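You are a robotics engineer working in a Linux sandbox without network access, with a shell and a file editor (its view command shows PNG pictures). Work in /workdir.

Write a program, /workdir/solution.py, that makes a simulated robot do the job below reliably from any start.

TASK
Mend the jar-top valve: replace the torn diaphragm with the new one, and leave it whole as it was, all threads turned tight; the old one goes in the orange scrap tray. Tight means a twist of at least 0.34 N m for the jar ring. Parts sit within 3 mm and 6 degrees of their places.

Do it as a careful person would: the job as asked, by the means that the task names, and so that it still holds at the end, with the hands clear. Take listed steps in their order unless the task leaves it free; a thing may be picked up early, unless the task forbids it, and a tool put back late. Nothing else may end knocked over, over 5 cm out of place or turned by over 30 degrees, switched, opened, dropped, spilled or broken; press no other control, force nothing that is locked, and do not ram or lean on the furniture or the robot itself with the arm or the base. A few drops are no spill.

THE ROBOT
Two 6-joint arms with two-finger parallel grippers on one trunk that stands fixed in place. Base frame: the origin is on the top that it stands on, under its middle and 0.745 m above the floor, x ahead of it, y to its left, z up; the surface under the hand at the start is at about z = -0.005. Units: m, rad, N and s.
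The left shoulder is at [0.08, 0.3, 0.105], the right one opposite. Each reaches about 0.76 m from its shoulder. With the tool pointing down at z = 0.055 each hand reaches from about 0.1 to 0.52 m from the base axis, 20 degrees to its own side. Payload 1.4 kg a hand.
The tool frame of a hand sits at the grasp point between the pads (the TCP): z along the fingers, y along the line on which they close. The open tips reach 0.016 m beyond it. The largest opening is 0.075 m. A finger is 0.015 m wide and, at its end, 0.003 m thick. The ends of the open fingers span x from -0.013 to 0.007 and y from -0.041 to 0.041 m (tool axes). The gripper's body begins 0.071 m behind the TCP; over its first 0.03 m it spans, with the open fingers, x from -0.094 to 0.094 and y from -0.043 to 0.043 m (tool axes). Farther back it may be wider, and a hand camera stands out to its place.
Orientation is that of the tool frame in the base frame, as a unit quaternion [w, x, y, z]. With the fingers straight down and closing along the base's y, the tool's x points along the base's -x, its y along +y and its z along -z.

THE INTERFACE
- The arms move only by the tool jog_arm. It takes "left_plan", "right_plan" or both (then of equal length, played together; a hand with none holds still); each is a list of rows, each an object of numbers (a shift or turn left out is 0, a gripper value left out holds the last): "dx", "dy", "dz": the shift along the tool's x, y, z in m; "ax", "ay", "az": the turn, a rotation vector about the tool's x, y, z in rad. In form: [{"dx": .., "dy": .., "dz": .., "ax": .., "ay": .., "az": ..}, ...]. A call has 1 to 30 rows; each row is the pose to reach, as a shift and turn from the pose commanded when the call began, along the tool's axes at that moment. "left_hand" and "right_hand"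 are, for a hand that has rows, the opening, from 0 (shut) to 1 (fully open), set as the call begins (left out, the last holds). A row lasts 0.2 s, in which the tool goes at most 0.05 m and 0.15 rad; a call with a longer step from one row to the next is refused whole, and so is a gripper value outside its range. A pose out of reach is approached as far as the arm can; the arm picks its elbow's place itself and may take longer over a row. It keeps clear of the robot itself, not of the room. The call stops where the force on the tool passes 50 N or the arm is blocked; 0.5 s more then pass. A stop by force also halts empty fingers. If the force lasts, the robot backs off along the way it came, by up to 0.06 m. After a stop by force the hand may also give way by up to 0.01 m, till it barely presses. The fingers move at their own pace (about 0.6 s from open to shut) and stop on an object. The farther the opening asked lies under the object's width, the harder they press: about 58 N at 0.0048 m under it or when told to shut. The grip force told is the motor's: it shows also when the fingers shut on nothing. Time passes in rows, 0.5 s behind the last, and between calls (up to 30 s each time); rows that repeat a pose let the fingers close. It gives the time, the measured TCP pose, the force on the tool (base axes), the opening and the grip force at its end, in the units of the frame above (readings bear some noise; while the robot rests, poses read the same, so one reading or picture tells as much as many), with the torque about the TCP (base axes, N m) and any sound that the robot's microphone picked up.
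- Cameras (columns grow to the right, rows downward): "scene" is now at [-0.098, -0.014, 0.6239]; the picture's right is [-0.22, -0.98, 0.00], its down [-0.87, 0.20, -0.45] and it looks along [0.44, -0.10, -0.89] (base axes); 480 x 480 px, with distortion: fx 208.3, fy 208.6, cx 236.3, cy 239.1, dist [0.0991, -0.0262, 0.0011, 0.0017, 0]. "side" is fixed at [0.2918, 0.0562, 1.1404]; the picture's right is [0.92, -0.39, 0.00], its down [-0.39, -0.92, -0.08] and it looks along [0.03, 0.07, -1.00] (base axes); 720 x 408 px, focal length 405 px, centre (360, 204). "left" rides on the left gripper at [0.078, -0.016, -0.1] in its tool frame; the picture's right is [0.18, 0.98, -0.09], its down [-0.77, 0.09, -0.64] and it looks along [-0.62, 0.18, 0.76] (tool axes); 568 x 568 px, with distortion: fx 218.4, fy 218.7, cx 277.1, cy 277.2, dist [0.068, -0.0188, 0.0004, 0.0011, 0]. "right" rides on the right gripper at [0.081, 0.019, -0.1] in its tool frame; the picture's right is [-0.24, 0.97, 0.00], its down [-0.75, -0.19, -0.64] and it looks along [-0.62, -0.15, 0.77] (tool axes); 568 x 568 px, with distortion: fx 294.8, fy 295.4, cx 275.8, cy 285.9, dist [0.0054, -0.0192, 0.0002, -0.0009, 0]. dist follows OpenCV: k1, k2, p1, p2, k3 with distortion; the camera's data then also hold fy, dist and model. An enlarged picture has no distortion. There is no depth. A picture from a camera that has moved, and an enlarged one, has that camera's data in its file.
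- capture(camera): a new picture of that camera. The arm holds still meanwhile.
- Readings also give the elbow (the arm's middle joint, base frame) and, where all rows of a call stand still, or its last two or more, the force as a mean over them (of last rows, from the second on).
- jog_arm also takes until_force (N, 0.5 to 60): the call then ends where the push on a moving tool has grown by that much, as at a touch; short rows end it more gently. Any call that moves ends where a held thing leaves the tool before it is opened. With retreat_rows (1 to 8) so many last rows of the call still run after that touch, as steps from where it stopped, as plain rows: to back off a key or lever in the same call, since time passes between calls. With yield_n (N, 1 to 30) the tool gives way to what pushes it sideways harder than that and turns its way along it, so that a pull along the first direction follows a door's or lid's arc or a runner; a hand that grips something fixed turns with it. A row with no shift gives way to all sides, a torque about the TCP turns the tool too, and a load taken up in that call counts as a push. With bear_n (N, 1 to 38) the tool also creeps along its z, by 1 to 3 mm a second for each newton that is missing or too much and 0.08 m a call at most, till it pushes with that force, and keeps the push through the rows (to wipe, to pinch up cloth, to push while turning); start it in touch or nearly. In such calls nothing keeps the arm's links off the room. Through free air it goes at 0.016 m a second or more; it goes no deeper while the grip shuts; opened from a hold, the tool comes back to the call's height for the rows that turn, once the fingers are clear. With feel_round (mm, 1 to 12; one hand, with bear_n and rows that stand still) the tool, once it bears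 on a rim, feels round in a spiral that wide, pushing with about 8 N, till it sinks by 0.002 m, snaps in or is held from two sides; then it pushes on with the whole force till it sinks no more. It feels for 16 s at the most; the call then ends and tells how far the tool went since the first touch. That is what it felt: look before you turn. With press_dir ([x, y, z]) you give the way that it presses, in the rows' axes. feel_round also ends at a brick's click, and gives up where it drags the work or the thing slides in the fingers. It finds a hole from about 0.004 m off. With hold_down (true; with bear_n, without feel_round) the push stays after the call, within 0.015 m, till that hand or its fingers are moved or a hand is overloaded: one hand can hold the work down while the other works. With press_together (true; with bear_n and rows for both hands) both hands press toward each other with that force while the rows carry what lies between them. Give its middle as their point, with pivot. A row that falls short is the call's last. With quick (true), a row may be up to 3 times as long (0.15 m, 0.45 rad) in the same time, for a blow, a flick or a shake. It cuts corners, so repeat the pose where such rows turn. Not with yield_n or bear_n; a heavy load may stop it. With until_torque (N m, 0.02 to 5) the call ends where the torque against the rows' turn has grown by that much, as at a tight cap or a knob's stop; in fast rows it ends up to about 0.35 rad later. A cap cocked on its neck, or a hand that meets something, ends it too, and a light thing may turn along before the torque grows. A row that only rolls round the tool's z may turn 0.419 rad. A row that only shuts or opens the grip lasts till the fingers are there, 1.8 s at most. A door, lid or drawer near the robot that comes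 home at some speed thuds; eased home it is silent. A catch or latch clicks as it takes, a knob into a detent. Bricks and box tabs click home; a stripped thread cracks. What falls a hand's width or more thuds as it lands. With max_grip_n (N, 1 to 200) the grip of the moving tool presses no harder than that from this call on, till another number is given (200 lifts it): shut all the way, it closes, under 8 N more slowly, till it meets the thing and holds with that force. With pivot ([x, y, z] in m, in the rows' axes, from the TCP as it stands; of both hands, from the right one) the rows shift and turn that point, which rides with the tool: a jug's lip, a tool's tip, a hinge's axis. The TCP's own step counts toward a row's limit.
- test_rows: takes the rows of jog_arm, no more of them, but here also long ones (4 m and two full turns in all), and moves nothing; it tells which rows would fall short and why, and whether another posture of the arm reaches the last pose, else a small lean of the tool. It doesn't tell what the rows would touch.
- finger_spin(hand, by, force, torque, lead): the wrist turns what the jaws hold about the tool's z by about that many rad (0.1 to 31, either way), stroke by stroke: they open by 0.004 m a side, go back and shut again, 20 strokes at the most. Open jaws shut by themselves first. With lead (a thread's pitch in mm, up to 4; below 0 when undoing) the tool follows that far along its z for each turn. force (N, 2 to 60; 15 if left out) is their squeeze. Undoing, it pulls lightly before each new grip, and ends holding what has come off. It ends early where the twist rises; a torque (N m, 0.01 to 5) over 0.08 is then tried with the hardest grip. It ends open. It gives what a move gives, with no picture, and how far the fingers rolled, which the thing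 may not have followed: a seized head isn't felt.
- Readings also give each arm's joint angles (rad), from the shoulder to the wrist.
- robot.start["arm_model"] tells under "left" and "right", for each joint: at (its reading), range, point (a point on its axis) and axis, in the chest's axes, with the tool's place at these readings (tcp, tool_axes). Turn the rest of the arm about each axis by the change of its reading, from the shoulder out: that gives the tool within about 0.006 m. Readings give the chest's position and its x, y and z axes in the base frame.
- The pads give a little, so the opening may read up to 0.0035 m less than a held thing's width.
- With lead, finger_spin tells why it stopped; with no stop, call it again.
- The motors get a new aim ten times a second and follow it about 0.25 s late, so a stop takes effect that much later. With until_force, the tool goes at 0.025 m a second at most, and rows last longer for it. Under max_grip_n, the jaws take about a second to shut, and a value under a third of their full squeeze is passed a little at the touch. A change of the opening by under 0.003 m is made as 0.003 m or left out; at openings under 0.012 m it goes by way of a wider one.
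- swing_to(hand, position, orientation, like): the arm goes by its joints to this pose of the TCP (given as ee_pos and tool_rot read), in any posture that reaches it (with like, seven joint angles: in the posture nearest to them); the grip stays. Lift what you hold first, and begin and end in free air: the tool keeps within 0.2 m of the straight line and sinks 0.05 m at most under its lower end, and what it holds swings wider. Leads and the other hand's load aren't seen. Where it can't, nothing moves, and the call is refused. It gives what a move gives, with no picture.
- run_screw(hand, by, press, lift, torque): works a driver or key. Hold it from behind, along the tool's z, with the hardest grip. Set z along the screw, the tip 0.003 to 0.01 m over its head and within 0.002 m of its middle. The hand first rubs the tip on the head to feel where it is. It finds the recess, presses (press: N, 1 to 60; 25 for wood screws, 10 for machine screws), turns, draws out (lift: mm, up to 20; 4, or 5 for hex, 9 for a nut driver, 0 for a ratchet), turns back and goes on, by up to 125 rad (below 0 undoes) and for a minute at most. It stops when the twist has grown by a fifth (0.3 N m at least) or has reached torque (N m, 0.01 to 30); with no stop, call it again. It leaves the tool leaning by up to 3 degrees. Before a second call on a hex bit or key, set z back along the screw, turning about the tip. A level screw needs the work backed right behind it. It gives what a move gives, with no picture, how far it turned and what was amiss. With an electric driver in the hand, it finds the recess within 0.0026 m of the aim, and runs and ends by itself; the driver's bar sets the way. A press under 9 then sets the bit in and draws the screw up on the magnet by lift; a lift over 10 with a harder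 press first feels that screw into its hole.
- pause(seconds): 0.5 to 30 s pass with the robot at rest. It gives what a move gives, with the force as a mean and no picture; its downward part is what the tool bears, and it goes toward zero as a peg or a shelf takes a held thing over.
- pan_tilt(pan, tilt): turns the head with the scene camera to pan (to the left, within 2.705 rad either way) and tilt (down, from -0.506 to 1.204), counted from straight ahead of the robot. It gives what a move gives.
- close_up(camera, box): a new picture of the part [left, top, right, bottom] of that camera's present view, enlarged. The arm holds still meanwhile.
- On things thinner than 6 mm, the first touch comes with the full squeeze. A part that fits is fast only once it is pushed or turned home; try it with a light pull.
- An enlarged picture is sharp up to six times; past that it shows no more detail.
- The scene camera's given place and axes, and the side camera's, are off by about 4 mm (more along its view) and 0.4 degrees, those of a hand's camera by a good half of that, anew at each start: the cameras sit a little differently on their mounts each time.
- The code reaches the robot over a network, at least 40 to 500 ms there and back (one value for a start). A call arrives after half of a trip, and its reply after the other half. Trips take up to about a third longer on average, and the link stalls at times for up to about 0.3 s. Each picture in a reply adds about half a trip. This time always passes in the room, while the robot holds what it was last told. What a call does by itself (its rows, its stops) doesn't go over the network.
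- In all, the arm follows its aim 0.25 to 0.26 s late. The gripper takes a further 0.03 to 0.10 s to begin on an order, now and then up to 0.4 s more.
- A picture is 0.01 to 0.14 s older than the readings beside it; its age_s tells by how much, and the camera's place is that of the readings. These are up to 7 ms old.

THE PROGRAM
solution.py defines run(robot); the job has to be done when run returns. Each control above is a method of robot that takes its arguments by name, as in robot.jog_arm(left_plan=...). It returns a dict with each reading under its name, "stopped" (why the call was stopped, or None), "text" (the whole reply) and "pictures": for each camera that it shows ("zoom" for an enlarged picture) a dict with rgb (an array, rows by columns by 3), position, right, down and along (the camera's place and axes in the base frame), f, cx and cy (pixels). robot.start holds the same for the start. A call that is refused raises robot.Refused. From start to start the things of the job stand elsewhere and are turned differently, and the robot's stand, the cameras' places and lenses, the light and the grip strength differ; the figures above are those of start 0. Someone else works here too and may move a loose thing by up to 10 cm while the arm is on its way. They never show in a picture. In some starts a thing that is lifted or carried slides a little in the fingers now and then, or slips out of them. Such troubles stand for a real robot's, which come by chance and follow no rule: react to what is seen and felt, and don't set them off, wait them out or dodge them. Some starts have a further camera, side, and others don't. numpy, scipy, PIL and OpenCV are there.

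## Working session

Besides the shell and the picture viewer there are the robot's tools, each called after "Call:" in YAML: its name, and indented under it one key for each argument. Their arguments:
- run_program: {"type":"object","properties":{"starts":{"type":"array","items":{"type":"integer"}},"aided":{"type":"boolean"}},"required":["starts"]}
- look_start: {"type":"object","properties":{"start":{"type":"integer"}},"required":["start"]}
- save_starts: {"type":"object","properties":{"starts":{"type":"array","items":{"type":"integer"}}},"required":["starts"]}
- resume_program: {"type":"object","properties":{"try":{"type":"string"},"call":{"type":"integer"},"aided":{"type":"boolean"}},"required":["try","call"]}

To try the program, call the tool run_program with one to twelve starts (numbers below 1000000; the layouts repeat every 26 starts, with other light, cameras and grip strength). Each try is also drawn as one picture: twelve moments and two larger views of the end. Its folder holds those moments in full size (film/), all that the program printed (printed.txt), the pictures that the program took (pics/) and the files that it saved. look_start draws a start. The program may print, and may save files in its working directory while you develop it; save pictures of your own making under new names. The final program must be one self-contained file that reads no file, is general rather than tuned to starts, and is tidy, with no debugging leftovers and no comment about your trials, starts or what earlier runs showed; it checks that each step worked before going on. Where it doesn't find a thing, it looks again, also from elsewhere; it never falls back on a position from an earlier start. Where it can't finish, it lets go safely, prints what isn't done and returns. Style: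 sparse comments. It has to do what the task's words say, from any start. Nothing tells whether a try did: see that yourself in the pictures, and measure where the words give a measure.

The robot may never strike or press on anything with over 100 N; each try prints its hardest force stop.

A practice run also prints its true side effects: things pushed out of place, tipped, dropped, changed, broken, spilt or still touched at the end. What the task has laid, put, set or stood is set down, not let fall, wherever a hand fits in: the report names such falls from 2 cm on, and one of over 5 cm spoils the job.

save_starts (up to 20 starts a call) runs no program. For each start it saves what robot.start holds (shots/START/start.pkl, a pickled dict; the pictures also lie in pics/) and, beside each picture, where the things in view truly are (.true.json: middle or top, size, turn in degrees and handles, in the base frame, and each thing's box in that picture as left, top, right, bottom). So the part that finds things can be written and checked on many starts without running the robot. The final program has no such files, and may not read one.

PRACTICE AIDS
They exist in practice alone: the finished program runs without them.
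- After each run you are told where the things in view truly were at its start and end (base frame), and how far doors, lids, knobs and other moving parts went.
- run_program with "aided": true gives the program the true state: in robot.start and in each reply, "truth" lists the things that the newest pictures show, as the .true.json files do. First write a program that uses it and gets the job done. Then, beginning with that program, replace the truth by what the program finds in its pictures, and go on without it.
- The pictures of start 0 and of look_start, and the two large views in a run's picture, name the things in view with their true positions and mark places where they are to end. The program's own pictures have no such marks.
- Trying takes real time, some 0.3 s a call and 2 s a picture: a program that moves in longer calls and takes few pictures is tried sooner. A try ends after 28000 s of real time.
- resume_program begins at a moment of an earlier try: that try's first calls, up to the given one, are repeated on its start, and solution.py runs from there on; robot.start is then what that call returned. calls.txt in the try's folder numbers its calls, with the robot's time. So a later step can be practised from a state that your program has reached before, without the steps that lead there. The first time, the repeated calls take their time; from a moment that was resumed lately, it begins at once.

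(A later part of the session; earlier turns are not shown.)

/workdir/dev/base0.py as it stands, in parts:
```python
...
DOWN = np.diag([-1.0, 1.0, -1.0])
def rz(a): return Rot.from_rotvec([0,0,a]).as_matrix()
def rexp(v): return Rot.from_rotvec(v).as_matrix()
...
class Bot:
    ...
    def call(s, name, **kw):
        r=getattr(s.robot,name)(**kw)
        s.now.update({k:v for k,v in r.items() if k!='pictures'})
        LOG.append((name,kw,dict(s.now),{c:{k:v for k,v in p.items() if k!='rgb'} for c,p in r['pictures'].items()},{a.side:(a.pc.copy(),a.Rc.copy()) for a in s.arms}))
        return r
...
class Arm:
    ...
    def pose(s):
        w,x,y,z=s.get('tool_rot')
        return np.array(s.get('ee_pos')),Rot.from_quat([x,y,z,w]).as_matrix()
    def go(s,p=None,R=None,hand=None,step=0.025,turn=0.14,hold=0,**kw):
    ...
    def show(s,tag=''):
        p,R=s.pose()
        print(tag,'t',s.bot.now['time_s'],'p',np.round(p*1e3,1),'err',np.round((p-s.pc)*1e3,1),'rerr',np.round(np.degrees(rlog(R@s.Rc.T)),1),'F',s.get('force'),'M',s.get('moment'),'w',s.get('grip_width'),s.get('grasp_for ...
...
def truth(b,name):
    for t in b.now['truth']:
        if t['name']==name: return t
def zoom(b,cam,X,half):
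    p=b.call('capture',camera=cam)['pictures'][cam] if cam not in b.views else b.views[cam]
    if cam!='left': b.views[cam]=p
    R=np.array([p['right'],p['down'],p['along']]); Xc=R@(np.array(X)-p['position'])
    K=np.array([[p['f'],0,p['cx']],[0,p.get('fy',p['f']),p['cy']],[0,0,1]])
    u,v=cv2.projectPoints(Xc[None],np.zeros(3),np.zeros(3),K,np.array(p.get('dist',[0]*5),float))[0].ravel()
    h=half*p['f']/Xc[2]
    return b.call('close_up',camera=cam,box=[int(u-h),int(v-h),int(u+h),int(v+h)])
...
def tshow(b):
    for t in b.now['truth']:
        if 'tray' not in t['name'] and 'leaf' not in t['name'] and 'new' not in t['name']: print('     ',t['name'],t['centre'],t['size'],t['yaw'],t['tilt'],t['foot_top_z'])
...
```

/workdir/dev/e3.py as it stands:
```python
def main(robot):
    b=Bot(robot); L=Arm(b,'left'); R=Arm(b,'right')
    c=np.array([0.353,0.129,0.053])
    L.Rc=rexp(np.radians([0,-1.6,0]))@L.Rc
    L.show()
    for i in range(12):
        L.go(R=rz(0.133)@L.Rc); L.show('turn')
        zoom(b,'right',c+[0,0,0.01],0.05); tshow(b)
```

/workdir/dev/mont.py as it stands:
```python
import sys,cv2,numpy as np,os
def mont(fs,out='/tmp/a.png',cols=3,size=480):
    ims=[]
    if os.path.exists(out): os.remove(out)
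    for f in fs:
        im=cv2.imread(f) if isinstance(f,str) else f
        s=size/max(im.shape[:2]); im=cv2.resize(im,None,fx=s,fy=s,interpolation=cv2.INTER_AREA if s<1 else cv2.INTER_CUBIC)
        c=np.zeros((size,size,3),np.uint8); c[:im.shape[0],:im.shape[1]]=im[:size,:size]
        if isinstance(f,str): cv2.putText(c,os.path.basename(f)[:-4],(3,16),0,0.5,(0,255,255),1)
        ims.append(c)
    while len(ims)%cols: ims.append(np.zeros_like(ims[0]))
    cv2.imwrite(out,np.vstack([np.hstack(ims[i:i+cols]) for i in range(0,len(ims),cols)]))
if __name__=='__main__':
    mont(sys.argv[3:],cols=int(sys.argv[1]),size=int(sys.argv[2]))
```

Call:
resume_program:
  try: "005_start0"
  call: 66
  aided: true

```text
start 0: the program ran to its end; ended at 109 s after 25 calls; force stops 0; side effects: the hand isn't clear of vr ring; picture: runs/006_start0/film.png
truly, at the start (base frame, m): new diaphragm middle [0.082, -0.137, 0.006], turned 171.0 degrees; valve bonnet middle [0.353, 0.129, 0.074], turned -102.0 degrees; jar ring middle [0.353, 0.129, 0.053], turned -16.0 degrees; orange scrap tray top [0.302, -0.168, -0.001], turned -107.0 degrees; scrap tray middle [0.302, -0.168, 0.01], turned -107.0 degrees; leaflet middle [0.644, 0.199, 0.128], turned -119.0 degrees
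truly, at the end (base frame, m): new diaphragm middle [0.082, -0.137, 0.006], turned 171.0 degrees; valve bonnet middle [0.353, 0.129, 0.074], turned -102.0 degrees; jar ring middle [0.353, 0.129, 0.058], turned -109.0 degrees; orange scrap tray top [0.302, -0.168, -0.001], turned -107.0 degrees; scrap tray middle [0.302, -0.168, 0.01], turned -107.0 degrees; leaflet middle [0.644, 0.199, 0.128], turned -119.0 degrees
02.0 0 [0.048, 0.1]
      jar ring [0.353, 0.129, 0.058] [0.056, 0.056, 0.019] -109.0 0 [0.048, 0.067]
turn t 102.6 p [388.4 129.7  72.7] err [-1.6 -1.3 -0.6] rerr [-0.3  2.  -0.3] F [1.7, -1.6, 0.2] M [-0.03, -0.02, -0.01] w 0.0 28.1 
      valve bonnet [0.353, 0.129, 0.074] [0.042, 0.042, 0.051] -102.0 0 [0.048, 0.1]
      jar ring [0.353, 0.129, 0.058] [0.056, 0.056, 0.019] -109.0 0 [0.048, 0.067]
turn t 103.4 p [388.2 129.7  73. ] err [-1.8 -1.3 -0.3] rerr [-0.4  1.9 -0.1] F [5.6, -1.4, 1.6] M [0.01, -0.04, 0.0] w 0.0 28.1 
      valve bonnet [0.353, 0.129, 0.074] [0.042, 0.042, 0.051] -102.0 0 [0.048, 0.1]
      jar ring [0.353, 0.129, 0.058] [0.056, 0.056, 0.019] -109.0 0 [0.048, 0.067]
turn t 104.4 p [388.  130.6  73.3] err [-2.  -0.4  0. ] rerr [-0.2  2.2 -0. ] F [5.2, -2.2, 1.4] M [0.08, 0.01, -0.07] w 0.0 28.5 
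      valve bonnet [0.353, 0.129, 0.074] [0.042, 0.042, 0.051] -102.0 0 [0.048, 0.1]
      jar ring [0.353, 0.129, 0.058] [0.056, 0.056, 0.019] -109.0 0 [0.048, 0.067]
turn t 105.3 p [387.1 130.6  73.5] err [-2.9 -0.4  0.2] rerr [-0.3  2.4 -0.2] F [4.0, -2.2, 0.3] M [0.03, -0.03, -0.06] w 0.0 28.5 
      valve bonnet [0.353, 0.129, 0.074] [0.042, 0.042, 0.051] -102.0 0 [0.048, 0.1]
      jar ring [0.353, 0.129, 0.058] [0.056, 0.056, 0.019] -109.0 0 [0.048, 0.067]
turn t 106.2 p [386.7 130.1  73.4] err [-3.3 -0.9  0.1] rerr [-0.4  2.4 -0.3] F [6.2, -2.3, 0.5] M [0.03, 0.03, -0.03] w 0.0 28.6 
      valve bonnet [0.353, 0.129, 0.074] [0.042, 0.042, 0.051] -102.0 0 [0.048, 0.1]
      jar ring [0.353, 0.129, 0.058] [0.056, 0.056, 0.019] -109.0 0 [0.048, 0.067]
turn t 107.0 p [386.8 129.9  73.2] err [-3.2 -1.1 -0.1] rerr [-0.4  2.3 -0.3] F [0.6, -0.2, -1.0] M [0.02, -0.01, -0.06] w 0.0 28.6 
      valve bonnet [0.353, 0.129, 0.074] [0.042, 0.042, 0.051] -102.0 0 [0.048, 0.1]
      jar ring [0.353, 0.129, 0.058] [0.056, 0.056, 0.019] -109.0 0 [0.048, 0.067]
turn t 107.9 p [386.2 130.8  73.4] err [-3.8 -0.2  0.1] rerr [-0.1  2.7 -0.4] F [1.6, 0.3, -0.3] M [0.0, 0.02, -0.05] w 0.0 28.6 
      valve bonnet [0.353, 0.129, 0.074] [0.042, 0.042, 0.051] -102.0 0 [0.048, 0.1]
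      jar ring [0.353, 0.129, 0.058] [0.056, 0.056, 0.019] -109.0 0 [0.048, 0.067]
turn t 108.8 p [385.4 131.   74. ] err [-4.6  0.   0.7] rerr [-0.3  2.9 -2.8] F [-0.5, 0.0, -0.4] M [0.02, -0.01, -0.05] w 0.0 28.7 
      valve bonnet [0.353, 0.129, 0.074] [0.042, 0.042, 0.051] -102.0 0 [0.048, 0.1]
      jar ring [0.353, 0.129, 0.058] [0.056, 0.056, 0.019] -109.0 0 [0.048, 0.067]
```

```bash
cd /workdir; cat >> dev/base0.py <<'E'
import builtins
_out=open('out.txt','w')
def print(*a): builtins.print(*a,file=_out,flush=True)
E
cat dev/base0.py dev/e3.py > solution.py
```

```text
(no output)
```

Call:
resume_program:
  try: "005_start0"
  call: 65
  aided: true

```text
start 0: the program ran to its end; ended at 107 s after 25 calls; force stops 0; side effects: vr ring is still touched; picture: runs/007_start0/film.png
truly, at the start (base frame, m): new diaphragm middle [0.082, -0.137, 0.006], turned 171.0 degrees; valve bonnet middle [0.353, 0.129, 0.074], turned -102.0 degrees; jar ring middle [0.353, 0.129, 0.053], turned -16.0 degrees; orange scrap tray top [0.302, -0.168, -0.001], turned -107.0 degrees; scrap tray middle [0.302, -0.168, 0.01], turned -107.0 degrees; leaflet middle [0.644, 0.199, 0.128], turned -119.0 degrees
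truly, at the end (base frame, m): new diaphragm middle [0.082, -0.137, 0.006], turned 171.0 degrees; valve bonnet middle [0.353, 0.129, 0.074], turned -102.0 degrees; jar ring middle [0.353, 0.129, 0.058], turned -98.0 degrees; orange scrap tray top [0.302, -0.168, -0.001], turned -107.0 degrees; scrap tray middle [0.302, -0.168, 0.01], turned -107.0 degrees; leaflet middle [0.644, 0.199, 0.128], turned -119.0 degrees
```

```bash
cd /workdir; d=$(ls -d runs/* | tail -1); echo $d; grep -v bonnet $d/out.txt | cut -c1-190; cd $d/pics;  python3 ../../../dev/mont.py 4 330 *zoom.png
```

```text
runs/007_start0
 t 94.3 p [352.6 131.8  73.7] err [0. 0. 0.] rerr [0.  1.6 0. ] F [1.1, -0.7, -0.9] M [0.02, -0.02, 0.0] w 0.0549 37.8 
turn t 95.1 p [353.  132.1  73.7] err [0.4 0.3 0. ] rerr [ 0.   1.6 -3.5] F [1.5, -0.2, -0.2] M [-0.06, 0.05, -0.63] w 0.0549 37.6 
      jar ring [0.353, 0.129, 0.058] [0.056, 0.056, 0.019] -98.0 0 [0.048, 0.067]
turn t 96.1 p [354.  129.1  73.4] err [ 1.4 -2.7 -0.3] rerr [-0.3  1.2 -4.1] F [3.2, -4.5, 1.3] M [0.19, -0.17, -0.54] w 0.0546 35.4 
      jar ring [0.353, 0.129, 0.058] [0.056, 0.056, 0.019] -98.0 0 [0.048, 0.067]
turn t 96.9 p [354.5 127.6  73.3] err [ 1.9 -4.2 -0.4] rerr [-0.6  1.1 -5.8] F [-3.6, 1.8, -0.2] M [0.1, -0.08, -0.8] w 0.0544 34.0 
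      jar ring [0.353, 0.129, 0.058] [0.056, 0.056, 0.019] -98.0 0 [0.048, 0.067]
turn t 97.8 p [356.6 125.6  73.5] err [ 4.  -6.2 -0.2] rerr [-1.1  0.3 -5.8] F [1.8, -4.6, -0.1] M [0.16, -0.14, -0.81] w 0.0547 36.6 
      jar ring [0.353, 0.129, 0.058] [0.056, 0.056, 0.019] -98.0 0 [0.048, 0.067]
turn t 98.7 p [360.3 123.   73.3] err [ 7.7 -8.8 -0.4] rerr [-1.5 -0.4 -4.3] F [-1.6, -0.3, -0.6] M [-0.01, 0.02, -0.57] w 0.0539 31.7 
      jar ring [0.353, 0.129, 0.058] [0.056, 0.056, 0.019] -98.0 0 [0.048, 0.067]
turn t 100.0 p [366.1 121.2  73.7] err [ 13.5 -10.6   0. ] rerr [-2.5 -1.7 -1.8] F [1.8, -1.5, 0.5] M [0.0, 0.01, -0.23] w 0.0502 34.8 
      jar ring [0.353, 0.129, 0.058] [0.056, 0.056, 0.019] -98.0 0 [0.048, 0.067]
turn t 102.0 p [384.8 113.8  73. ] err [ 32.2 -18.   -0.7] rerr [-4.3 -6.  -0.5] F [2.2, -1.4, 0.1] M [-0.01, -0.06, -0.03] w 0.0053 0.0 stopped in row 1 (left hand): the held thing left the
      jar ring [0.353, 0.129, 0.058] [0.056, 0.056, 0.019] -101.0 0 [0.048, 0.067]
turn t 102.9 p [383.9 113.7  73.5] err [ 31.3 -18.1  -0.2] rerr [-4.2 -6.1 -0.6] F [7.0, -3.1, 1.1] M [-0.01, 0.01, -0.07] w 0.0 26.0 
      jar ring [0.353, 0.129, 0.058] [0.056, 0.056, 0.019] -98.0 0 [0.048, 0.067]
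turn t 103.8 p [384.7 114.5  73.6] err [ 32.1 -17.3  -0.1] rerr [-4.1 -5.8 -0.9] F [1.8, -1.2, 0.6] M [-0.03, -0.07, -0.04] w 0.0 26.3 
      jar ring [0.353, 0.129, 0.058] [0.056, 0.056, 0.019] -98.0 0 [0.048, 0.067]
turn t 104.7 p [385.3 115.3  73.5] err [ 32.7 -16.5  -0.2] rerr [-3.9 -6.  -0.6] F [3.2, -2.1, 0.4] M [0.05, -0.05, -0.03] w 0.0 25.5 
      jar ring [0.353, 0.129, 0.058] [0.056, 0.056, 0.019] -98.0 0 [0.048, 0.067]
turn t 105.6 p [385.5 115.7  73.2] err [ 32.9 -16.1  -0.5] rerr [-3.8 -5.8 -0.5] F [0.9, -1.0, 2.4] M [0.06, -0.02, -0.03] w 0.0 25.8 
      jar ring [0.353, 0.129, 0.058] [0.056, 0.056, 0.019] -98.0 0 [0.048, 0.067]
turn t 106.5 p [385.3 116.2  73.5] err [ 32.7 -15.6  -0.2] rerr [-3.7 -6.3 -0.4] F [6.8, -3.1, 1.4] M [-0.01, 0.03, -0.07] w 0.0 26.4 
      jar ring [0.353, 0.129, 0.058] [0.056, 0.056, 0.019] -98.0 0 [0.048, 0.067]
```

View /tmp/a.png

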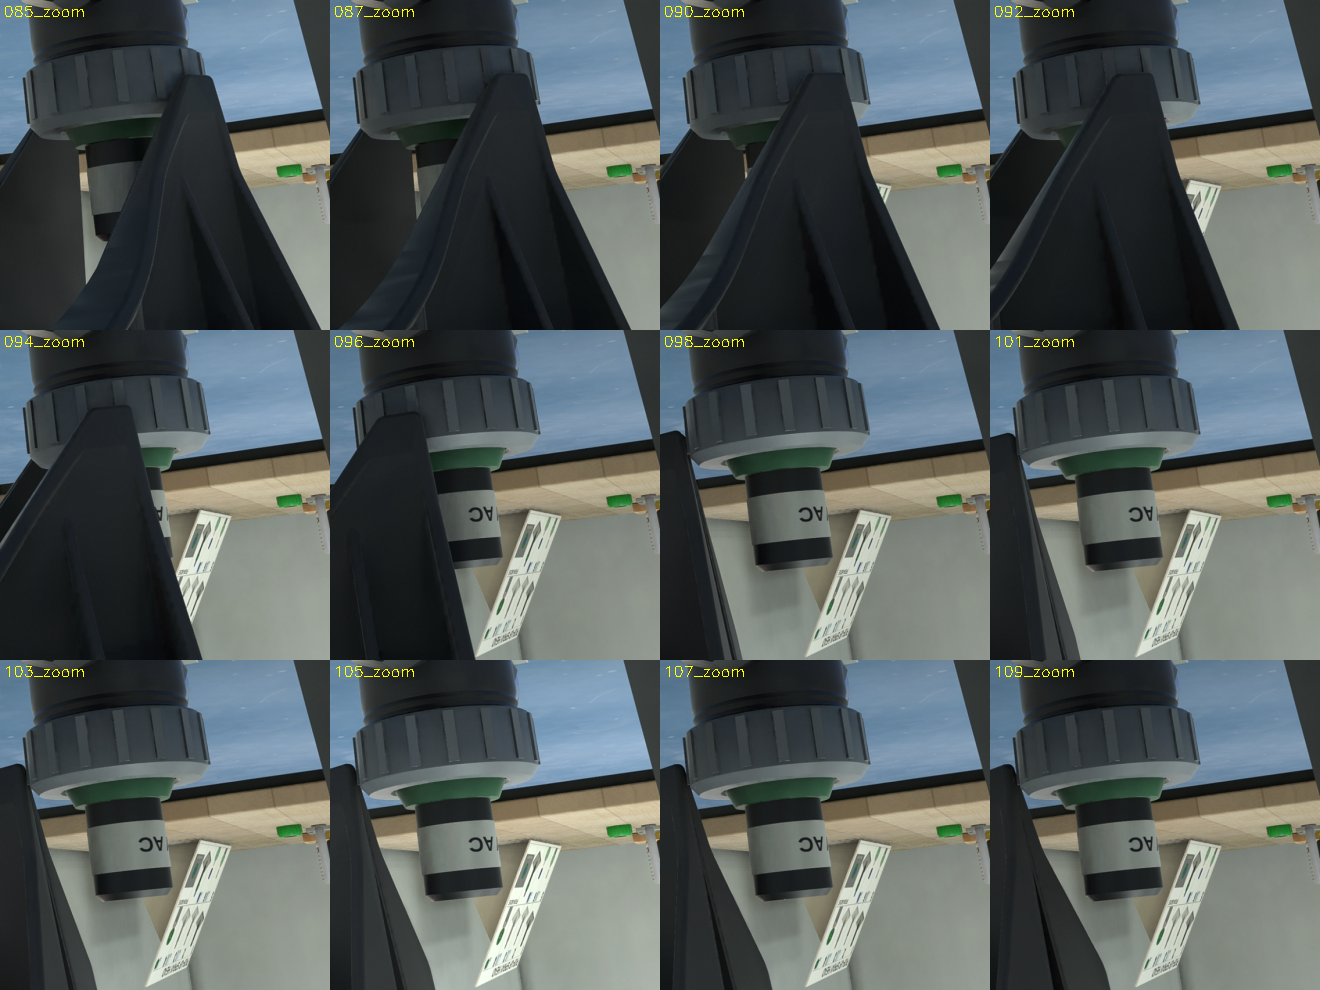

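```bash
cd /workdir; cat > dev/e4.py <<'E'
def main(robot):
    b=Bot(robot); L=Arm(b,'left'); R=Arm(b,'right')
    c=np.array([0.353,0.129,0.053])
    az=np.arctan2(c[1]-0.3,c[0]-0.06)
    fix=rexp(np.radians([0.3,-0.8,0]))
    L.Rc=fix@rz(az-0.8)@DOWN; L.pc=np.array([0.3543,0.1311,0.0722])
    def z(h): return np.r_[L.pc[:2],h]
    L.go(z(0.068))
    L.go(hand=0,max_grip_n=40,hold=4); L.show('grip')
    L.go(z(0.075))
    for i in range(10):
        L.go(R=rz(0.2)@L.Rc); L.show('turn')
        zoom(b,'right',c+[0,0,0.01],0.05); tshow(b)
    L.go(R=fix@rz(az)@DOWN)
    L.go(z(0.14),step=0.008); L.show('up')
    zoom(b,'right',c+[0,0,0.02],0.05); tshow(b)
    zoom(b,'left',c+[0,0,0.03],0.05)
    zoom(b,'scene',c,0.1)
    L.go([0.33,0.36,0.14],fix@rz(0.2)@DOWN)
    L.go(z(0.013),step=0.015); L.show('down')
    L.go(hand=1,hold=2); L.go(z(0.06)); zoom(b,'left',z(0.0),0.05); tshow(b)
    L.go(z(0.14))
    L.go([0.354,0.131,0.14],fix@rz(az)@DOWN,hand=0.6)
    zoom(b,'left',c+[0,0,0.02],0.04)
    L.go(z(0.097)); L.go(hand=0,max_grip_n=20,hold=4); L.show('grip')
    zoom(b,'left',c+[0,0,0.02],0.04)
    L.go(z(0.11),step=0.004); L.show('up');zoom(b,'right',c+[0,0,0.01],0.05); tshow(b)
    L.go(z(0.14),step=0.004); L.show('up');zoom(b,'right',c+[0,0,0.02],0.05); tshow(b)
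    zoom(b,'left',c+[0,0,0.02],0.04)
    L.go([0.26,0.42,0.14],fix@rz(0.5)@DOWN)
    L.go(z(0.043),step=0.015); L.show('down')
    L.go(hand=1,hold=2); L.go(z(0.08)); zoom(b,'left',z(0.02),0.05); tshow(b)
    L.go(z(0.14))
    zoom(b,'scene',c,0.1)
    L.go([0.354,0.131,0.12],fix@rz(az)@DOWN,hand=0.6)
    zoom(b,'left',c,0.035);zoom(b,'right',c,0.04); tshow(b)
E
cat dev/base0.py dev/e4.py > solution.py
```

```text
(no output)
```

Call:
resume_program:
  try: "005_start0"
  call: 57
  aided: true

```text
start 0: the program ran to its end; ended at 132 s after 63 calls; force stops 0; side effects: none; picture: runs/008_start0/film.png
truly, at the start (base frame, m): new diaphragm middle [0.082, -0.137, 0.006], turned 171.0 degrees; valve bonnet middle [0.353, 0.129, 0.074], turned -102.0 degrees; jar ring middle [0.353, 0.129, 0.053], turned -16.0 degrees; orange scrap tray top [0.302, -0.168, -0.001], turned -107.0 degrees; scrap tray middle [0.302, -0.168, 0.01], turned -107.0 degrees; leaflet middle [0.644, 0.199, 0.128], turned -119.0 degrees
truly, at the end (base frame, m): new diaphragm middle [0.082, -0.137, 0.006], turned 171.0 degrees; valve spring middle [0.353, 0.13, 0.058], turned -103.0 degrees; valve bonnet middle [0.284, 0.42, 0.012], turned -138.0 degrees; jar ring middle [0.329, 0.358, 0.005], turned -104.0 degrees; torn diaphragm middle [0.353, 0.13, 0.051], turned -103.0 degrees; orange scrap tray top [0.302, -0.168, -0.001], turned -107.0 degrees; scrap tray middle [0.302, -0.168, 0.01], turned -107.0 degrees; leaflet middle [0.644, 0.199, 0.128], turned -119.0 degrees
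```

```bash
cd /workdir; d=$(ls -d runs/* | tail -1); echo $d; (head -31 $d/out.txt | grep -v bonnet; tail -n +32 $d/out.txt) | cut -c1-140; cd $d/pics;  python3 ../../../dev/mont.py 4 400 $(ls *zoom.png | tail -14 | sed '3d;6d')
```

```text
runs/008_start0
grip t 82.9 p [353.  131.   69.5] err [-1.3 -0.1  1.5] rerr [-0.1  1.5  0. ] F [0.0, -0.6, 0.1] M [0.09, -0.01, 0.02] w 0.0551 35.0 
turn t 84.6 p [352.1 132.   69.8] err [-2.2  0.9 -5.2] rerr [ 0.2  1.9 -0.4] F [-5.6, 1.8, -5.6] M [0.14, -0.52, -0.07] w 0.0551 34.4 
      jar ring [0.353, 0.129, 0.057] [0.056, 0.056, 0.019] 180.0 0 [0.048, 0.067]
turn t 85.8 p [351.9 131.6  69.8] err [-2.4  0.5 -5.2] rerr [ 0.1  2.  -0.7] F [-4.3, 1.5, -5.0] M [0.06, -0.22, -0.08] w 0.0551 34.6 
      jar ring [0.353, 0.129, 0.058] [0.056, 0.056, 0.019] -169.0 0 [0.048, 0.067]
turn t 86.9 p [352.3 130.6  72.4] err [-2.  -0.5 -2.6] rerr [-0.1  1.7 -0.2] F [-0.3, 0.2, -1.5] M [-0.04, -0.05, -0.01] w 0.0551 34.9 
      jar ring [0.354, 0.129, 0.06] [0.056, 0.056, 0.019] -157.0 0 [0.051, 0.07]
turn t 88.0 p [352.6 131.2  76.3] err [-1.7  0.1  1.3] rerr [-0.2  1.5  0. ] F [-2.8, 1.6, -0.7] M [0.03, -0.02, -0.05] w 0.0551 34.9 
      jar ring [0.354, 0.13, 0.065] [0.056, 0.056, 0.019] -146.0 0 [0.055, 0.075]
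turn t 89.0 p [352.5 131.1  75.5] err [-1.8  0.   0.5] rerr [-0.2  1.4 -0.3] F [3.8, -3.3, 0.3] M [0.01, 0.02, -0.05] w 0.0551 35.1 
      jar ring [0.354, 0.131, 0.064] [0.056, 0.056, 0.019] -135.0 1 [0.054, 0.074]
turn t 90.1 p [352.9 130.4  75.6] err [-1.4 -0.7  0.6] rerr [-0.1  1.6 -0.1] F [-1.4, 0.1, -1.5] M [0.04, -0.03, -0.01] w 0.0551 34.7 
      jar ring [0.354, 0.13, 0.064] [0.056, 0.056, 0.019] -123.0 1 [0.054, 0.075]
turn t 91.2 p [353.1 130.5  75.1] err [-1.2 -0.6  0.1] rerr [-0.2  1.7 -0.4] F [2.6, -0.9, 0.6] M [-0.01, 0.03, -0.01] w 0.0551 34.9 
      jar ring [0.354, 0.131, 0.064] [0.056, 0.056, 0.019] -112.0 2 [0.053, 0.075]
turn t 92.2 p [352.7 130.1  75.5] err [-1.6 -1.   0.5] rerr [-0.2  1.8 -0. ] F [3.0, -2.0, 0.7] M [-0.01, 0.05, -0.06] w 0.0551 35.1 
      jar ring [0.353, 0.131, 0.064] [0.056, 0.056, 0.019] -100.0 2 [0.054, 0.075]
turn t 93.3 p [353.6 129.9  75.6] err [-0.7 -1.2  0.6] rerr [-0.3  1.6 -0.4] F [4.4, -1.4, 1.5] M [0.02, 0.03, -0.06] w 0.0551 34.5 
      jar ring [0.354, 0.131, 0.065] [0.056, 0.056, 0.019] -89.0 2 [0.054, 0.076]
turn t 94.6 p [352.9 130.5  75.8] err [-1.4 -0.6  0.8] rerr [-0.3  1.7 -0. ] F [-2.9, 0.9, 0.1] M [0.05, 0.02, 0.0] w 0.0551 34.9 
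      jar ring [0.353, 0.132, 0.065] [0.056, 0.056, 0.019] -77.0 2 [0.054, 0.076]
up t 99.4 p [354.5 132.1 141.8] err [0.2 1.  1.8] rerr [-0.4  1.1  0.1] F [-0.7, -0.6, -1.7] M [-0.03, -0.05, 0.07] w 0.0551 34.3 
      valve bonnet [0.353, 0.13, 0.074] [0.042, 0.042, 0.051] -103.0 0 [0.048, 0.1]
      jar ring [0.356, 0.13, 0.13] [0.056, 0.056, 0.019] -145.0 1 [0.12, 0.14]
down t 105.0 p [327.4 359.2  16.1] err [-2.6 -0.8  3.1] rerr [-0.1  1.3 -0.1] F [3.6, 1.0, 0.7] M [0.01, 0.06, 0.0] w 0.0551 34.7 
      valve bonnet [0.353, 0.13, 0.074] [0.042, 0.042, 0.051] -103.0 0 [0.048, 0.1]
      jar ring [0.329, 0.358, 0.005] [0.056, 0.056, 0.019] -104.0 0 [-0.005, 0.014]
grip t 115.8 p [352.7 130.4  98.8] err [-1.3 -0.6  1.8] rerr [-0.1  1.5  0. ] F [1.3, -1.4, 0.4] M [-0.02, -0.01, 0.01] w 0.0219 17.2 
up t 117.4 p [353.6 131.4 110.9] err [-0.4  0.4  0.9] rerr [-0.1  1.5  0.1] F [-0.8, -1.1, -2.1] M [-0.01, 0.0, 0.03] w 0.0219 17.1 
      valve spring [0.353, 0.13, 0.058] [0.018, 0.017, 0.019] -103.0 0 [0.048, 0.067]
      valve bonnet [0.354, 0.13, 0.086] [0.042, 0.042, 0.051] -102.0 1 [0.06, 0.112]
      jar ring [0.329, 0.358, 0.005] [0.056, 0.056, 0.019] -104.0 0 [-0.005, 0.014]
      torn diaphragm [0.353, 0.13, 0.051] [0.042, 0.042, 0.022] -103.0 0 [0.04, 0.062]
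up t 119.7 p [354.2 130.2 140.6] err [ 0.2 -0.8  0.6] rerr [-0.3  1.4 -0.1] F [-5.2, 3.7, -4.3] M [-0.04, 0.01, -0.01] w 0.0219 16.9 
      valve spring [0.353, 0.13, 0.058] [0.018, 0.017, 0.019] -103.0 0 [0.048, 0.067]
      valve bonnet [0.355, 0.129, 0.116] [0.042, 0.042, 0.051] -102.0 1 [0.09, 0.142]
      jar ring [0.329, 0.358, 0.005] [0.056, 0.056, 0.019] -104.0 0 [-0.005, 0.014]
      torn diaphragm [0.353, 0.13, 0.051] [0.042, 0.042, 0.022] -103.0 0 [0.04, 0.062]
down t 124.9 p [306.7 274.3  45.6] err [  46.7 -145.7    2.6] rerr [ -0.2   1.2 -29.9] F [0.4, 0.8, 0.8] M [0.01, 0.04, 0.01] w 0.0 0.1 
      valve spring [0.353, 0.13, 0.058] [0.018, 0.017, 0.019] -103.0 0 [0.048, 0.067]
      valve bonnet [0.284, 0.42, 0.012] [0.042, 0.042, 0.051] -138.0 103 [-0.015, 0.039]
      jar ring [0.329, 0.358, 0.005] [0.056, 0.056, 0.019] -104.0 0 [-0.005, 0.014]
      torn diaphragm [0.353, 0.13, 0.051] [0.042, 0.042, 0.022] -103.0 0 [0.04, 0.062]
      valve spring [0.353, 0.13, 0.058] [0.018, 0.017, 0.019] -103.0 0 [0.048, 0.067]
      valve bonnet [0.284, 0.42, 0.012] [0.042, 0.042, 0.051] -138.0 103 [-0.015, 0.039]
      jar ring [0.329, 0.358, 0.005] [0.056, 0.056, 0.019] -104.0 0 [-0.005, 0.014]
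      torn diaphragm [0.353, 0.13, 0.051] [0.042, 0.042, 0.022] -103.0 0 [0.04, 0.062]
```

View /tmp/a.png

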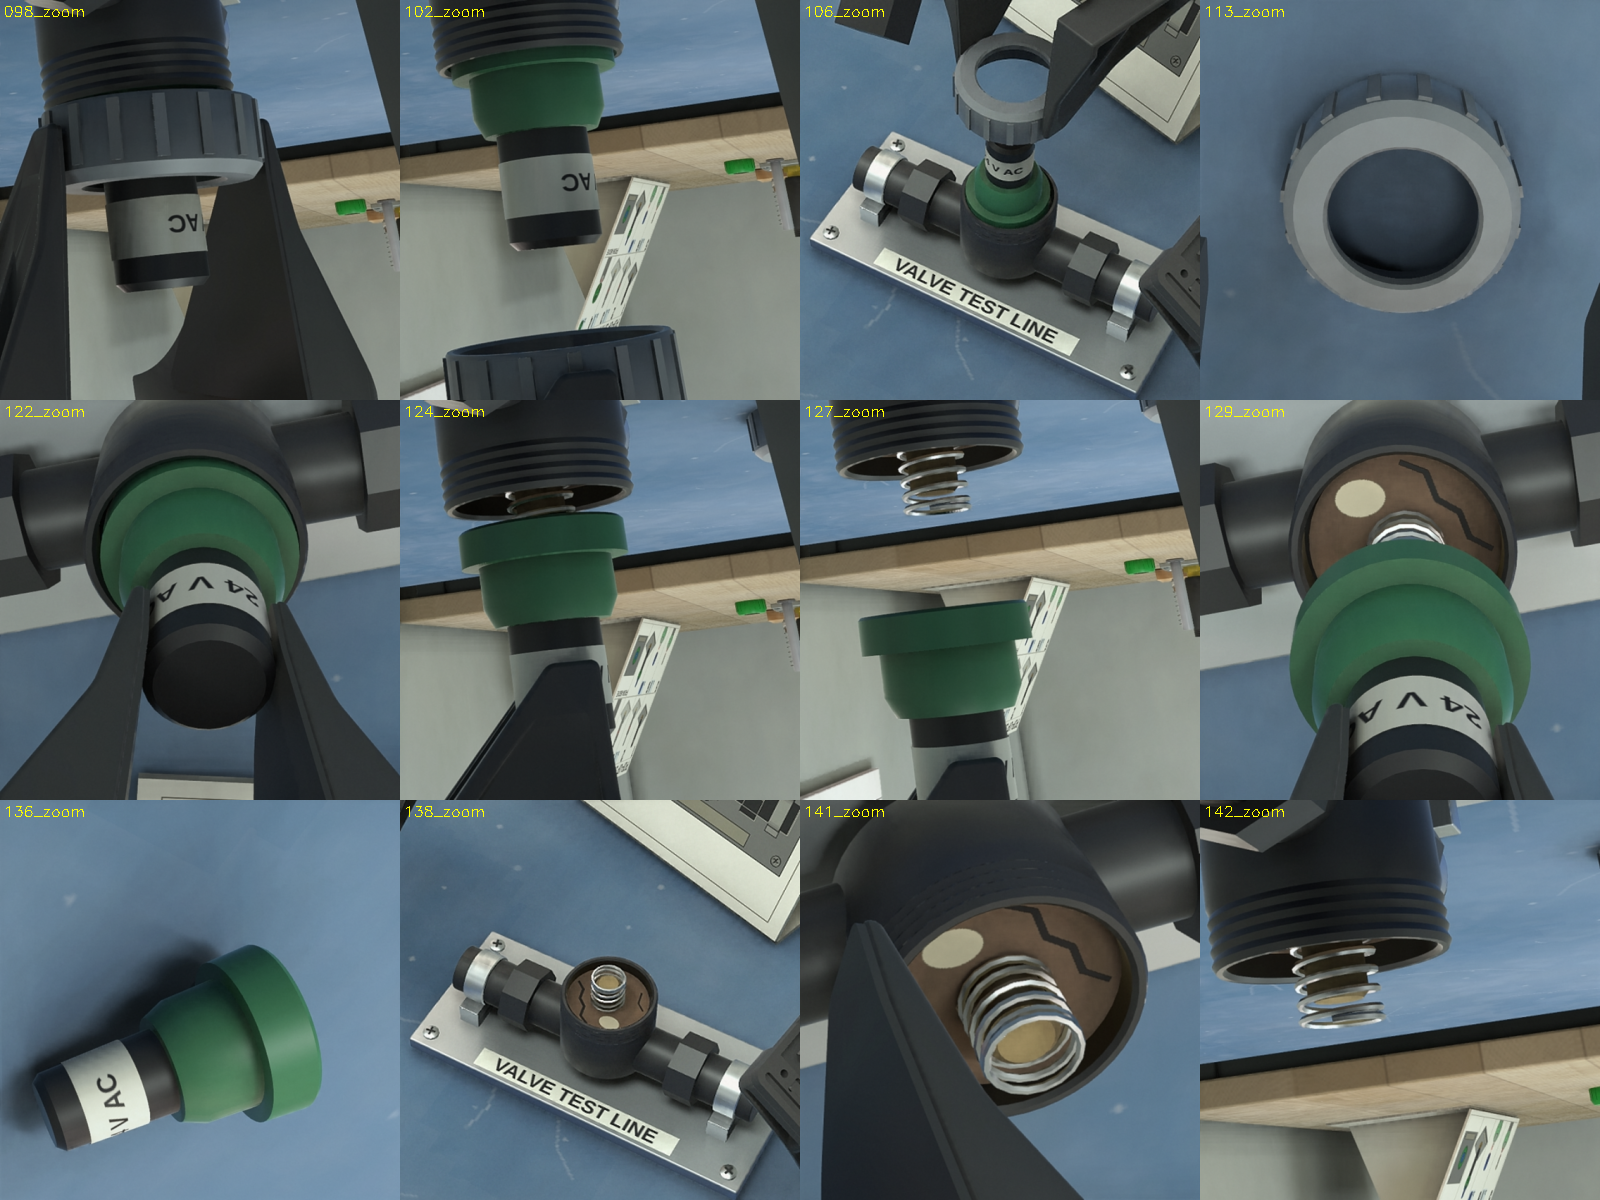

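```bash
cd /workdir; python3 - <<'E'
import pickle
L,s=pickle.load(open('runs/008_start0/log.pkl','rb'))
for i,l in enumerate(L):
    if i>38 and l[0]=='jog_arm': print(i+1,l[2]['time_s'],l[2]['left_ee_pos'],l[2]['left_grip_width'],l[2]['left_grasp_force'],l[2]['stopped'],[x for x in l[2]['text'].split('\n') if 'sound' in x or 'heard' in x])
print(L[-1][2].keys())
E
```

```text
42 112.7 [0.3528, 0.1302, 0.0972] 0.044 0.0 None []
43 115.8 [0.3527, 0.1304, 0.0988] 0.0219 17.2 None []
46 117.4 [0.3536, 0.1314, 0.1109] 0.0219 17.1 None []
48 119.7 [0.3542, 0.1302, 0.1406] 0.0219 16.9 None []
52 123.0 [0.3093, 0.2733, 0.1413] 0.0 0.1 stopped in row 7 (left hand): the held thing left the tool; the commanded pose is now the measured one ['heard: thud']
53 124.9 [0.3067, 0.2743, 0.0456] 0.0 0.1 None []
54 126.5 [0.3064, 0.2741, 0.0445] 0.075 0.0 None []
55 127.5 [0.3061, 0.2748, 0.08] 0.075 0.0 None []
58 128.9 [0.3083, 0.274, 0.1397] 0.075 0.0 None []
60 131.3 [0.272, 0.0957, 0.1305] 0.0452 0.1 None []
dict_keys(['stopped', 'text', 'time_s', 'left_ee_pos', 'left_tool_rot', 'left_force', 'left_moment', 'left_grip_width', 'left_grasp_force', 'left_joint angles', 'left_elbow', 'right_ee_pos', 'right_tool_rot', 'right_force', 'right_moment', 'right_grip_width', 'right_grasp_force', 'right_joint angles', 'right_elbow', "left joints allow a turn about the tool's z of", 'chest position', 'chest axes', 'head pan, tilt', 'truth', 'pictures', 'arm_model', 'left_mean force', 'right_mean force', 'taken', '5.30 times; it has an f, cx and cy of its own', '5.25 times; it has an f, cx and cy of its own', '4.54 times; it has an f, cx and cy of its own', '8.60 times; it has an f, cx and cy of its own', '4.61 times; it has an f, cx and cy of its own', '5.94 times; it has an f, cx and cy of its own',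 '4.84 times; it has an f, cx and cy of its own', '5.88 times; it has an f, cx and cy of its own', 'heard', 'stopped in row 7 (left hand)', '4.65 times; it has an f, cx and cy of its own', 'left hand out of reach, approached as far as the arm can', '8.57 times; it has an f, cx and cy of its own', '6.77 times; it has an f, cx and cy of its own'])
```

```bash
cd /workdir; cat > dev/e5.py <<'E'
def main(robot):
    b=Bot(robot); L=Arm(b,'left'); R=Arm(b,'right')
    c=np.array(truth(b,'jar ring')['centre'])
    print(b.now['truth'])
    L.go([0.24,0.42,0.14],rz(0.6)@DOWN); R.go([0.26,-0.38,0.14],rz(-0.4)@DOWN)
    b.call('pan_tilt',pan=0.0,tilt=1.0)
    p=b.call('capture',camera='scene')['pictures']['scene']
    f=p['f']
    b.call('close_up',camera='scene',box=[int(p['cx']-0.62*f),int(p['cy']-0.62*f),int(p['cx']+0.62*f),int(p['cy']+0.62*f)])
    b.views['scene']=p
    zoom(b,'scene',c-[0,0,0.03],0.13)
    for A in (L,R):
        p=b.call('capture',camera=A.side)['pictures'][A.side]
        b.views[A.side]=p
        P,Rm=A.pose()
        zoom(b,A.side,P+Rm@[0,0,0.016],0.05); del b.views[A.side]
    az=np.arctan2(c[1]-0.3,c[0]-0.06)
    for d,a,t in [((0,0,0.15),0,(0,0)),((0,0,0.15),0.9,(0,0)),((0,0,0.15),-0.9,(0,0)),((0,0,0.10),-0.9,(0,0)),((0,0,0.10),0,(0,0)),((0,0,0.10),0.9,(0,0)),((0,0,0.16),0,(0.35,0)),((0,0,0.16),0,(-0.35,0)),((0,0,0.17),0,(0,-0.4)),
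                  ((-0.06,0.10,0.14),0,(0,0)),((-0.07,0.10,0.06),0,(0,0)),((-0.06,0.10,0.14),None,(0,0)),((-0.06,-0.10,0.14),None,(0,0)),((-0.07,-0.10,0.07),0,(0,0))]:
        L.go(np.r_[c[:2],0]+rz(az)@d,rz(az)@rexp([t[0],t[1],0])@rz(a or 0)@DOWN); L.show()
        if a is not None: b.call('capture',camera='left')
E
cat dev/base0.py dev/e5.py > solution.py
```

```text
(no output)
```

Call:
run_program:
  starts: [1,2,4,7,8,11,14,18,20,25,30,31]
  aided: true

```text
start 1: the program ran to its end; ended at 45 s after 36 calls; force stops 0; side effects: none; picture: runs/009_start1/film.png
truly, at the start (base frame, m): new diaphragm middle [0.0, 0.089, 0.002], turned 96.0 degrees; valve bonnet middle [0.28, 0.121, 0.07], turned -98.0 degrees; jar ring middle [0.28, 0.121, 0.049], turned 61.0 degrees; orange scrap tray top [0.241, -0.178, -0.006], turned -81.0 degrees; scrap tray middle [0.241, -0.178, 0.005], turned -81.0 degrees; leaflet middle [0.485, 0.024, 0.13], turned -96.0 degrees
truly, at the end (base frame, m): new diaphragm middle [0.0, 0.089, 0.002], turned 96.0 degrees; valve bonnet middle [0.28, 0.121, 0.07], turned -98.0 degrees; jar ring middle [0.28, 0.121, 0.049], turned 61.0 degrees; orange scrap tray top [0.241, -0.178, -0.006], turned -81.0 degrees; scrap tray middle [0.241, -0.178, 0.005], turned -81.0 degrees; leaflet middle [0.485, 0.024, 0.13], turned -96.0 degrees

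start 2: the program ran to its end; ended at 47 s after 36 calls; force stops 0; side effects: none; picture: runs/009_start2/film.png
truly, at the start (base frame, m): new diaphragm middle [0.593, -0.22, 0.006], turned 0.0 degrees; valve bonnet middle [0.294, 0.145, 0.073], turned -86.0 degrees; jar ring middle [0.294, 0.145, 0.052], turned -86.0 degrees; orange scrap tray top [0.306, -0.111, -0.002], turned -2.0 degrees; scrap tray middle [0.306, -0.111, 0.009], turned -2.0 degrees; leaflet middle [0.609, 0.126, 0.125], turned -89.0 degrees
truly, at the end (base frame, m): new diaphragm middle [0.593, -0.22, 0.006], turned 0.0 degrees; valve bonnet middle [0.294, 0.145, 0.073], turned -86.0 degrees; jar ring middle [0.294, 0.145, 0.052], turned -86.0 degrees; orange scrap tray top [0.306, -0.111, -0.002], turned -2.0 degrees; scrap tray middle [0.306, -0.111, 0.009], turned -2.0 degrees; leaflet middle [0.609, 0.126, 0.125], turned -89.0 degrees

start 4: the program ran to its end; ended at 47 s after 36 calls; force stops 0; side effects: none; picture: runs/009_start4/film.png
truly, at the start (base frame, m): new diaphragm middle [0.328, -0.27, 0.006], turned 157.0 degrees; valve bonnet middle [0.316, 0.158, 0.081], turned -91.0 degrees; jar ring middle [0.316, 0.158, 0.058], turned -91.0 degrees; orange scrap tray top [0.209, -0.01, -0.002], turned 159.0 degrees; leaflet middle [0.577, 0.285, 0.133], turned -111.0 degrees; scrap tray middle [0.209, -0.01, 0.009], turned 159.0 degrees
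truly, at the end (base frame, m): new diaphragm middle [0.328, -0.27, 0.006], turned 157.0 degrees; valve bonnet middle [0.316, 0.158, 0.081], turned -91.0 degrees; jar ring middle [0.316, 0.158, 0.058], turned -91.0 degrees; orange scrap tray top [0.209, -0.01, -0.002], turned 159.0 degrees; scrap tray middle [0.209, -0.01, 0.009], turned 159.0 degrees; leaflet middle [0.577, 0.285, 0.133], turned -111.0 degrees

start 7: the program ran to its end; ended at 49 s after 36 calls; force stops 0; side effects: none; picture: runs/009_start7/film.png
truly, at the start (base frame, m): new diaphragm middle [0.274, 0.126, 0.008], turned 90.0 degrees; valve bonnet middle [0.302, 0.064, 0.075], turned -120.0 degrees; jar ring middle [0.302, 0.064, 0.054], turned -120.0 degrees; orange scrap tray top [0.225, -0.176, 0.0], turned 156.0 degrees; scrap tray middle [0.225, -0.176, 0.011], turned 156.0 degrees; leaflet middle [0.53, 0.003, 0.137], turned -123.0 degrees
truly, at the end (base frame, m): new diaphragm middle [0.274, 0.126, 0.008], turned 90.0 degrees; valve bonnet middle [0.302, 0.064, 0.075], turned -120.0 degrees; jar ring middle [0.302, 0.064, 0.054], turned -120.0 degrees; orange scrap tray top [0.225, -0.176, 0.0], turned 156.0 degrees; scrap tray middle [0.225, -0.176, 0.011], turned 156.0 degrees; leaflet middle [0.53, 0.003, 0.137], turned -123.0 degrees

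start 8: the program ran to its end; ended at 45 s after 36 calls; force stops 0; side effects: none; picture: runs/009_start8/film.png
truly, at the start (base frame, m): new diaphragm middle [0.443, 0.168, 0.006], turned 92.0 degrees; valve bonnet middle [0.352, 0.21, 0.075], turned -96.0 degrees; jar ring middle [0.352, 0.21, 0.054], turned 74.0 degrees; orange scrap tray top [0.326, -0.121, -0.001], turned -98.0 degrees; scrap tray middle [0.326, -0.121, 0.009], turned -98.0 degrees; leaflet middle [0.708, 0.203, 0.133], turned -94.0 degrees
truly, at the end (base frame, m): new diaphragm middle [0.443, 0.168, 0.006], turned 92.0 degrees; valve bonnet middle [0.352, 0.21, 0.075], turned -96.0 degrees; jar ring middle [0.352, 0.21, 0.054], turned 74.0 degrees; orange scrap tray top [0.326, -0.121, -0.001], turned -98.0 degrees; scrap tray middle [0.326, -0.121, 0.009], turned -98.0 degrees; leaflet middle [0.708, 0.203, 0.133], turned -94.0 degrees

start 11: the program ran to its end; ended at 52 s after 36 calls; force stops 0; side effects: none; picture: runs/009_start11/film.png
truly, at the start (base frame, m): new diaphragm middle [0.418, -0.147, 0.004], turned -94.0 degrees; valve bonnet middle [0.242, 0.22, 0.072], turned -90.0 degrees; jar ring middle [0.242, 0.22, 0.051], turned -90.0 degrees; orange scrap tray top [0.257, -0.108, -0.003], turned -92.0 degrees; leaflet middle [0.498, 0.139, 0.135], turned -78.0 degrees; scrap tray middle [0.257, -0.108, 0.008], turned -92.0 degrees
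truly, at the end (base frame, m): new diaphragm middle [0.418, -0.147, 0.004], turned -94.0 degrees; valve bonnet middle [0.242, 0.22, 0.072], turned -90.0 degrees; jar ring middle [0.242, 0.22, 0.051], turned -90.0 degrees; orange scrap tray top [0.257, -0.108, -0.003], turned -92.0 degrees; scrap tray middle [0.257, -0.108, 0.008], turned -92.0 degrees; leaflet middle [0.498, 0.139, 0.135], turned -78.0 degrees

start 14: the program ran to its end; ended at 32 s after 36 calls; force stops 0; side effects: none; picture: runs/009_start14/film.png
truly, at the start (base frame, m): new diaphragm middle [0.283, -0.348, 0.007], turned -148.0 degrees; valve bonnet middle [0.302, 0.137, 0.08], turned -85.0 degrees; jar ring middle [0.302, 0.137, 0.057], turned -85.0 degrees; orange scrap tray top [0.346, -0.161, -0.002], turned -81.0 degrees; scrap tray middle [0.346, -0.161, 0.008], turned -81.0 degrees; leaflet middle [0.495, 0.27, 0.12], turned -76.0 degrees
truly, at the end (base frame, m): new diaphragm middle [0.283, -0.348, 0.007], turned -148.0 degrees; valve bonnet middle [0.302, 0.137, 0.08], turned -85.0 degrees; jar ring middle [0.302, 0.137, 0.057], turned -85.0 degrees; orange scrap tray top [0.346, -0.161, -0.002], turned -81.0 degrees; scrap tray middle [0.346, -0.161, 0.008], turned -81.0 degrees; leaflet middle [0.495, 0.27, 0.12], turned -76.0 degrees

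start 18: the program ran to its end; ended at 45 s after 36 calls; force stops 0; side effects: none; picture: runs/009_start18/film.png
truly, at the start (base frame, m): new diaphragm middle [0.298, 0.216, 0.011], turned 91.0 degrees; valve bonnet middle [0.281, 0.008, 0.085], turned -77.0 degrees; jar ring middle [0.281, 0.008, 0.062], turned -77.0 degrees; orange scrap tray top [0.37, -0.273, 0.002], turned -62.0 degrees; scrap tray middle [0.37, -0.273, 0.013], turned -62.0 degrees; leaflet middle [0.538, 0.187, 0.131], turned -74.0 degrees
truly, at the end (base frame, m): new diaphragm middle [0.298, 0.216, 0.011], turned 91.0 degrees; valve bonnet middle [0.281, 0.008, 0.085], turned -77.0 degrees; jar ring middle [0.281, 0.008, 0.062], turned -77.0 degrees; orange scrap tray top [0.37, -0.273, 0.002], turned -62.0 degrees; scrap tray middle [0.37, -0.273, 0.013], turned -62.0 degrees; leaflet middle [0.538, 0.187, 0.131], turned -74.0 degrees

start 20: the program ran to its end; ended at 44 s after 36 calls; force stops 0; side effects: none; picture: runs/009_start20/film.png
truly, at the start (base frame, m): new diaphragm middle [0.192, -0.139, 0.003], turned 70.0 degrees; valve bonnet middle [0.299, 0.295, 0.07], turned -89.0 degrees; jar ring middle [0.299, 0.295, 0.049], turned -24.0 degrees; orange scrap tray top [0.36, 0.089, -0.005], turned -88.0 degrees; scrap tray middle [0.36, 0.089, 0.005], turned -88.0 degrees; leaflet middle [0.635, 0.373, 0.123], turned -81.0 degrees
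truly, at the end (base frame, m): new diaphragm middle [0.192, -0.139, 0.003], turned 70.0 degrees; valve bonnet middle [0.299, 0.295, 0.07], turned -89.0 degrees; jar ring middle [0.299, 0.295, 0.049], turned -24.0 degrees; orange scrap tray top [0.36, 0.089, -0.005], turned -88.0 degrees; scrap tray middle [0.36, 0.089, 0.005], turned -88.0 degrees; leaflet middle [0.635, 0.373, 0.123], turned -81.0 degrees

start 25: the program ran to its end; ended at 44 s after 36 calls; force stops 0; side effects: none; picture: runs/009_start25/film.png
truly, at the start (base frame, m): new diaphragm middle [0.433, 0.137, 0.009], turned -74.0 degrees; valve bonnet middle [0.347, 0.129, 0.081], turned -105.0 degrees; jar ring middle [0.347, 0.129, 0.058], turned -105.0 degrees; orange scrap tray top [0.293, -0.169, 0.001], turned -117.0 degrees; scrap tray middle [0.293, -0.169, 0.012], turned -117.0 degrees; leaflet middle [0.545, 0.002, 0.13], turned -107.0 degrees
truly, at the end (base frame, m): new diaphragm middle [0.433, 0.137, 0.009], turned -74.0 degrees; valve bonnet middle [0.347, 0.129, 0.081], turned -105.0 degrees; jar ring middle [0.347, 0.129, 0.058], turned -105.0 degrees; orange scrap tray top [0.293, -0.169, 0.001], turned -117.0 degrees; scrap tray middle [0.293, -0.169, 0.012], turned -117.0 degrees; leaflet middle [0.545, 0.002, 0.13], turned -107.0 degrees

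start 30: the program ran to its end; ended at 47 s after 36 calls; force stops 0; side effects: none; picture: runs/009_start30/film.png
truly, at the start (base frame, m): new diaphragm middle [0.328, -0.27, 0.006], turned 157.0 degrees; valve bonnet middle [0.316, 0.158, 0.081], turned -91.0 degrees; jar ring middle [0.316, 0.158, 0.058], turned -91.0 degrees; orange scrap tray top [0.209, -0.01, -0.002], turned 159.0 degrees; leaflet middle [0.577, 0.285, 0.133], turned -111.0 degrees; scrap tray middle [0.209, -0.01, 0.009], turned 159.0 degrees
truly, at the end (base frame, m): new diaphragm middle [0.328, -0.27, 0.006], turned 157.0 degrees; valve bonnet middle [0.316, 0.158, 0.081], turned -91.0 degrees; jar ring middle [0.316, 0.158, 0.058], turned -91.0 degrees; orange scrap tray top [0.209, -0.01, -0.002], turned 159.0 degrees; scrap tray middle [0.209, -0.01, 0.009], turned 159.0 degrees; leaflet middle [0.577, 0.285, 0.133], turned -111.0 degrees

start 31: the program ran to its end; ended at 38 s after 36 calls; force stops 0; side effects: none; picture: runs/009_start31/film.png
truly, at the start (base frame, m): new diaphragm middle [0.021, -0.113, 0.004], turned -123.0 degrees; valve bonnet middle [0.318, 0.089, 0.077], turned -123.0 degrees; jar ring middle [0.318, 0.089, 0.054], turned -123.0 degrees; orange scrap tray top [0.162, -0.192, -0.004], turned -134.0 degrees; scrap tray middle [0.162, -0.192, 0.006], turned -134.0 degrees; leaflet middle [0.541, 0.036, 0.132], turned -123.0 degrees
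truly, at the end (base frame, m): new diaphragm middle [0.021, -0.113, 0.004], turned -123.0 degrees; valve bonnet middle [0.318, 0.089, 0.077], turned -123.0 degrees; jar ring middle [0.318, 0.089, 0.054], turned -123.0 degrees; orange scrap tray top [0.162, -0.192, -0.004], turned -134.0 degrees; scrap tray middle [0.162, -0.192, 0.006], turned -134.0 degrees; leaflet middle [0.541, 0.036, 0.132], turned -123.0 degrees
```

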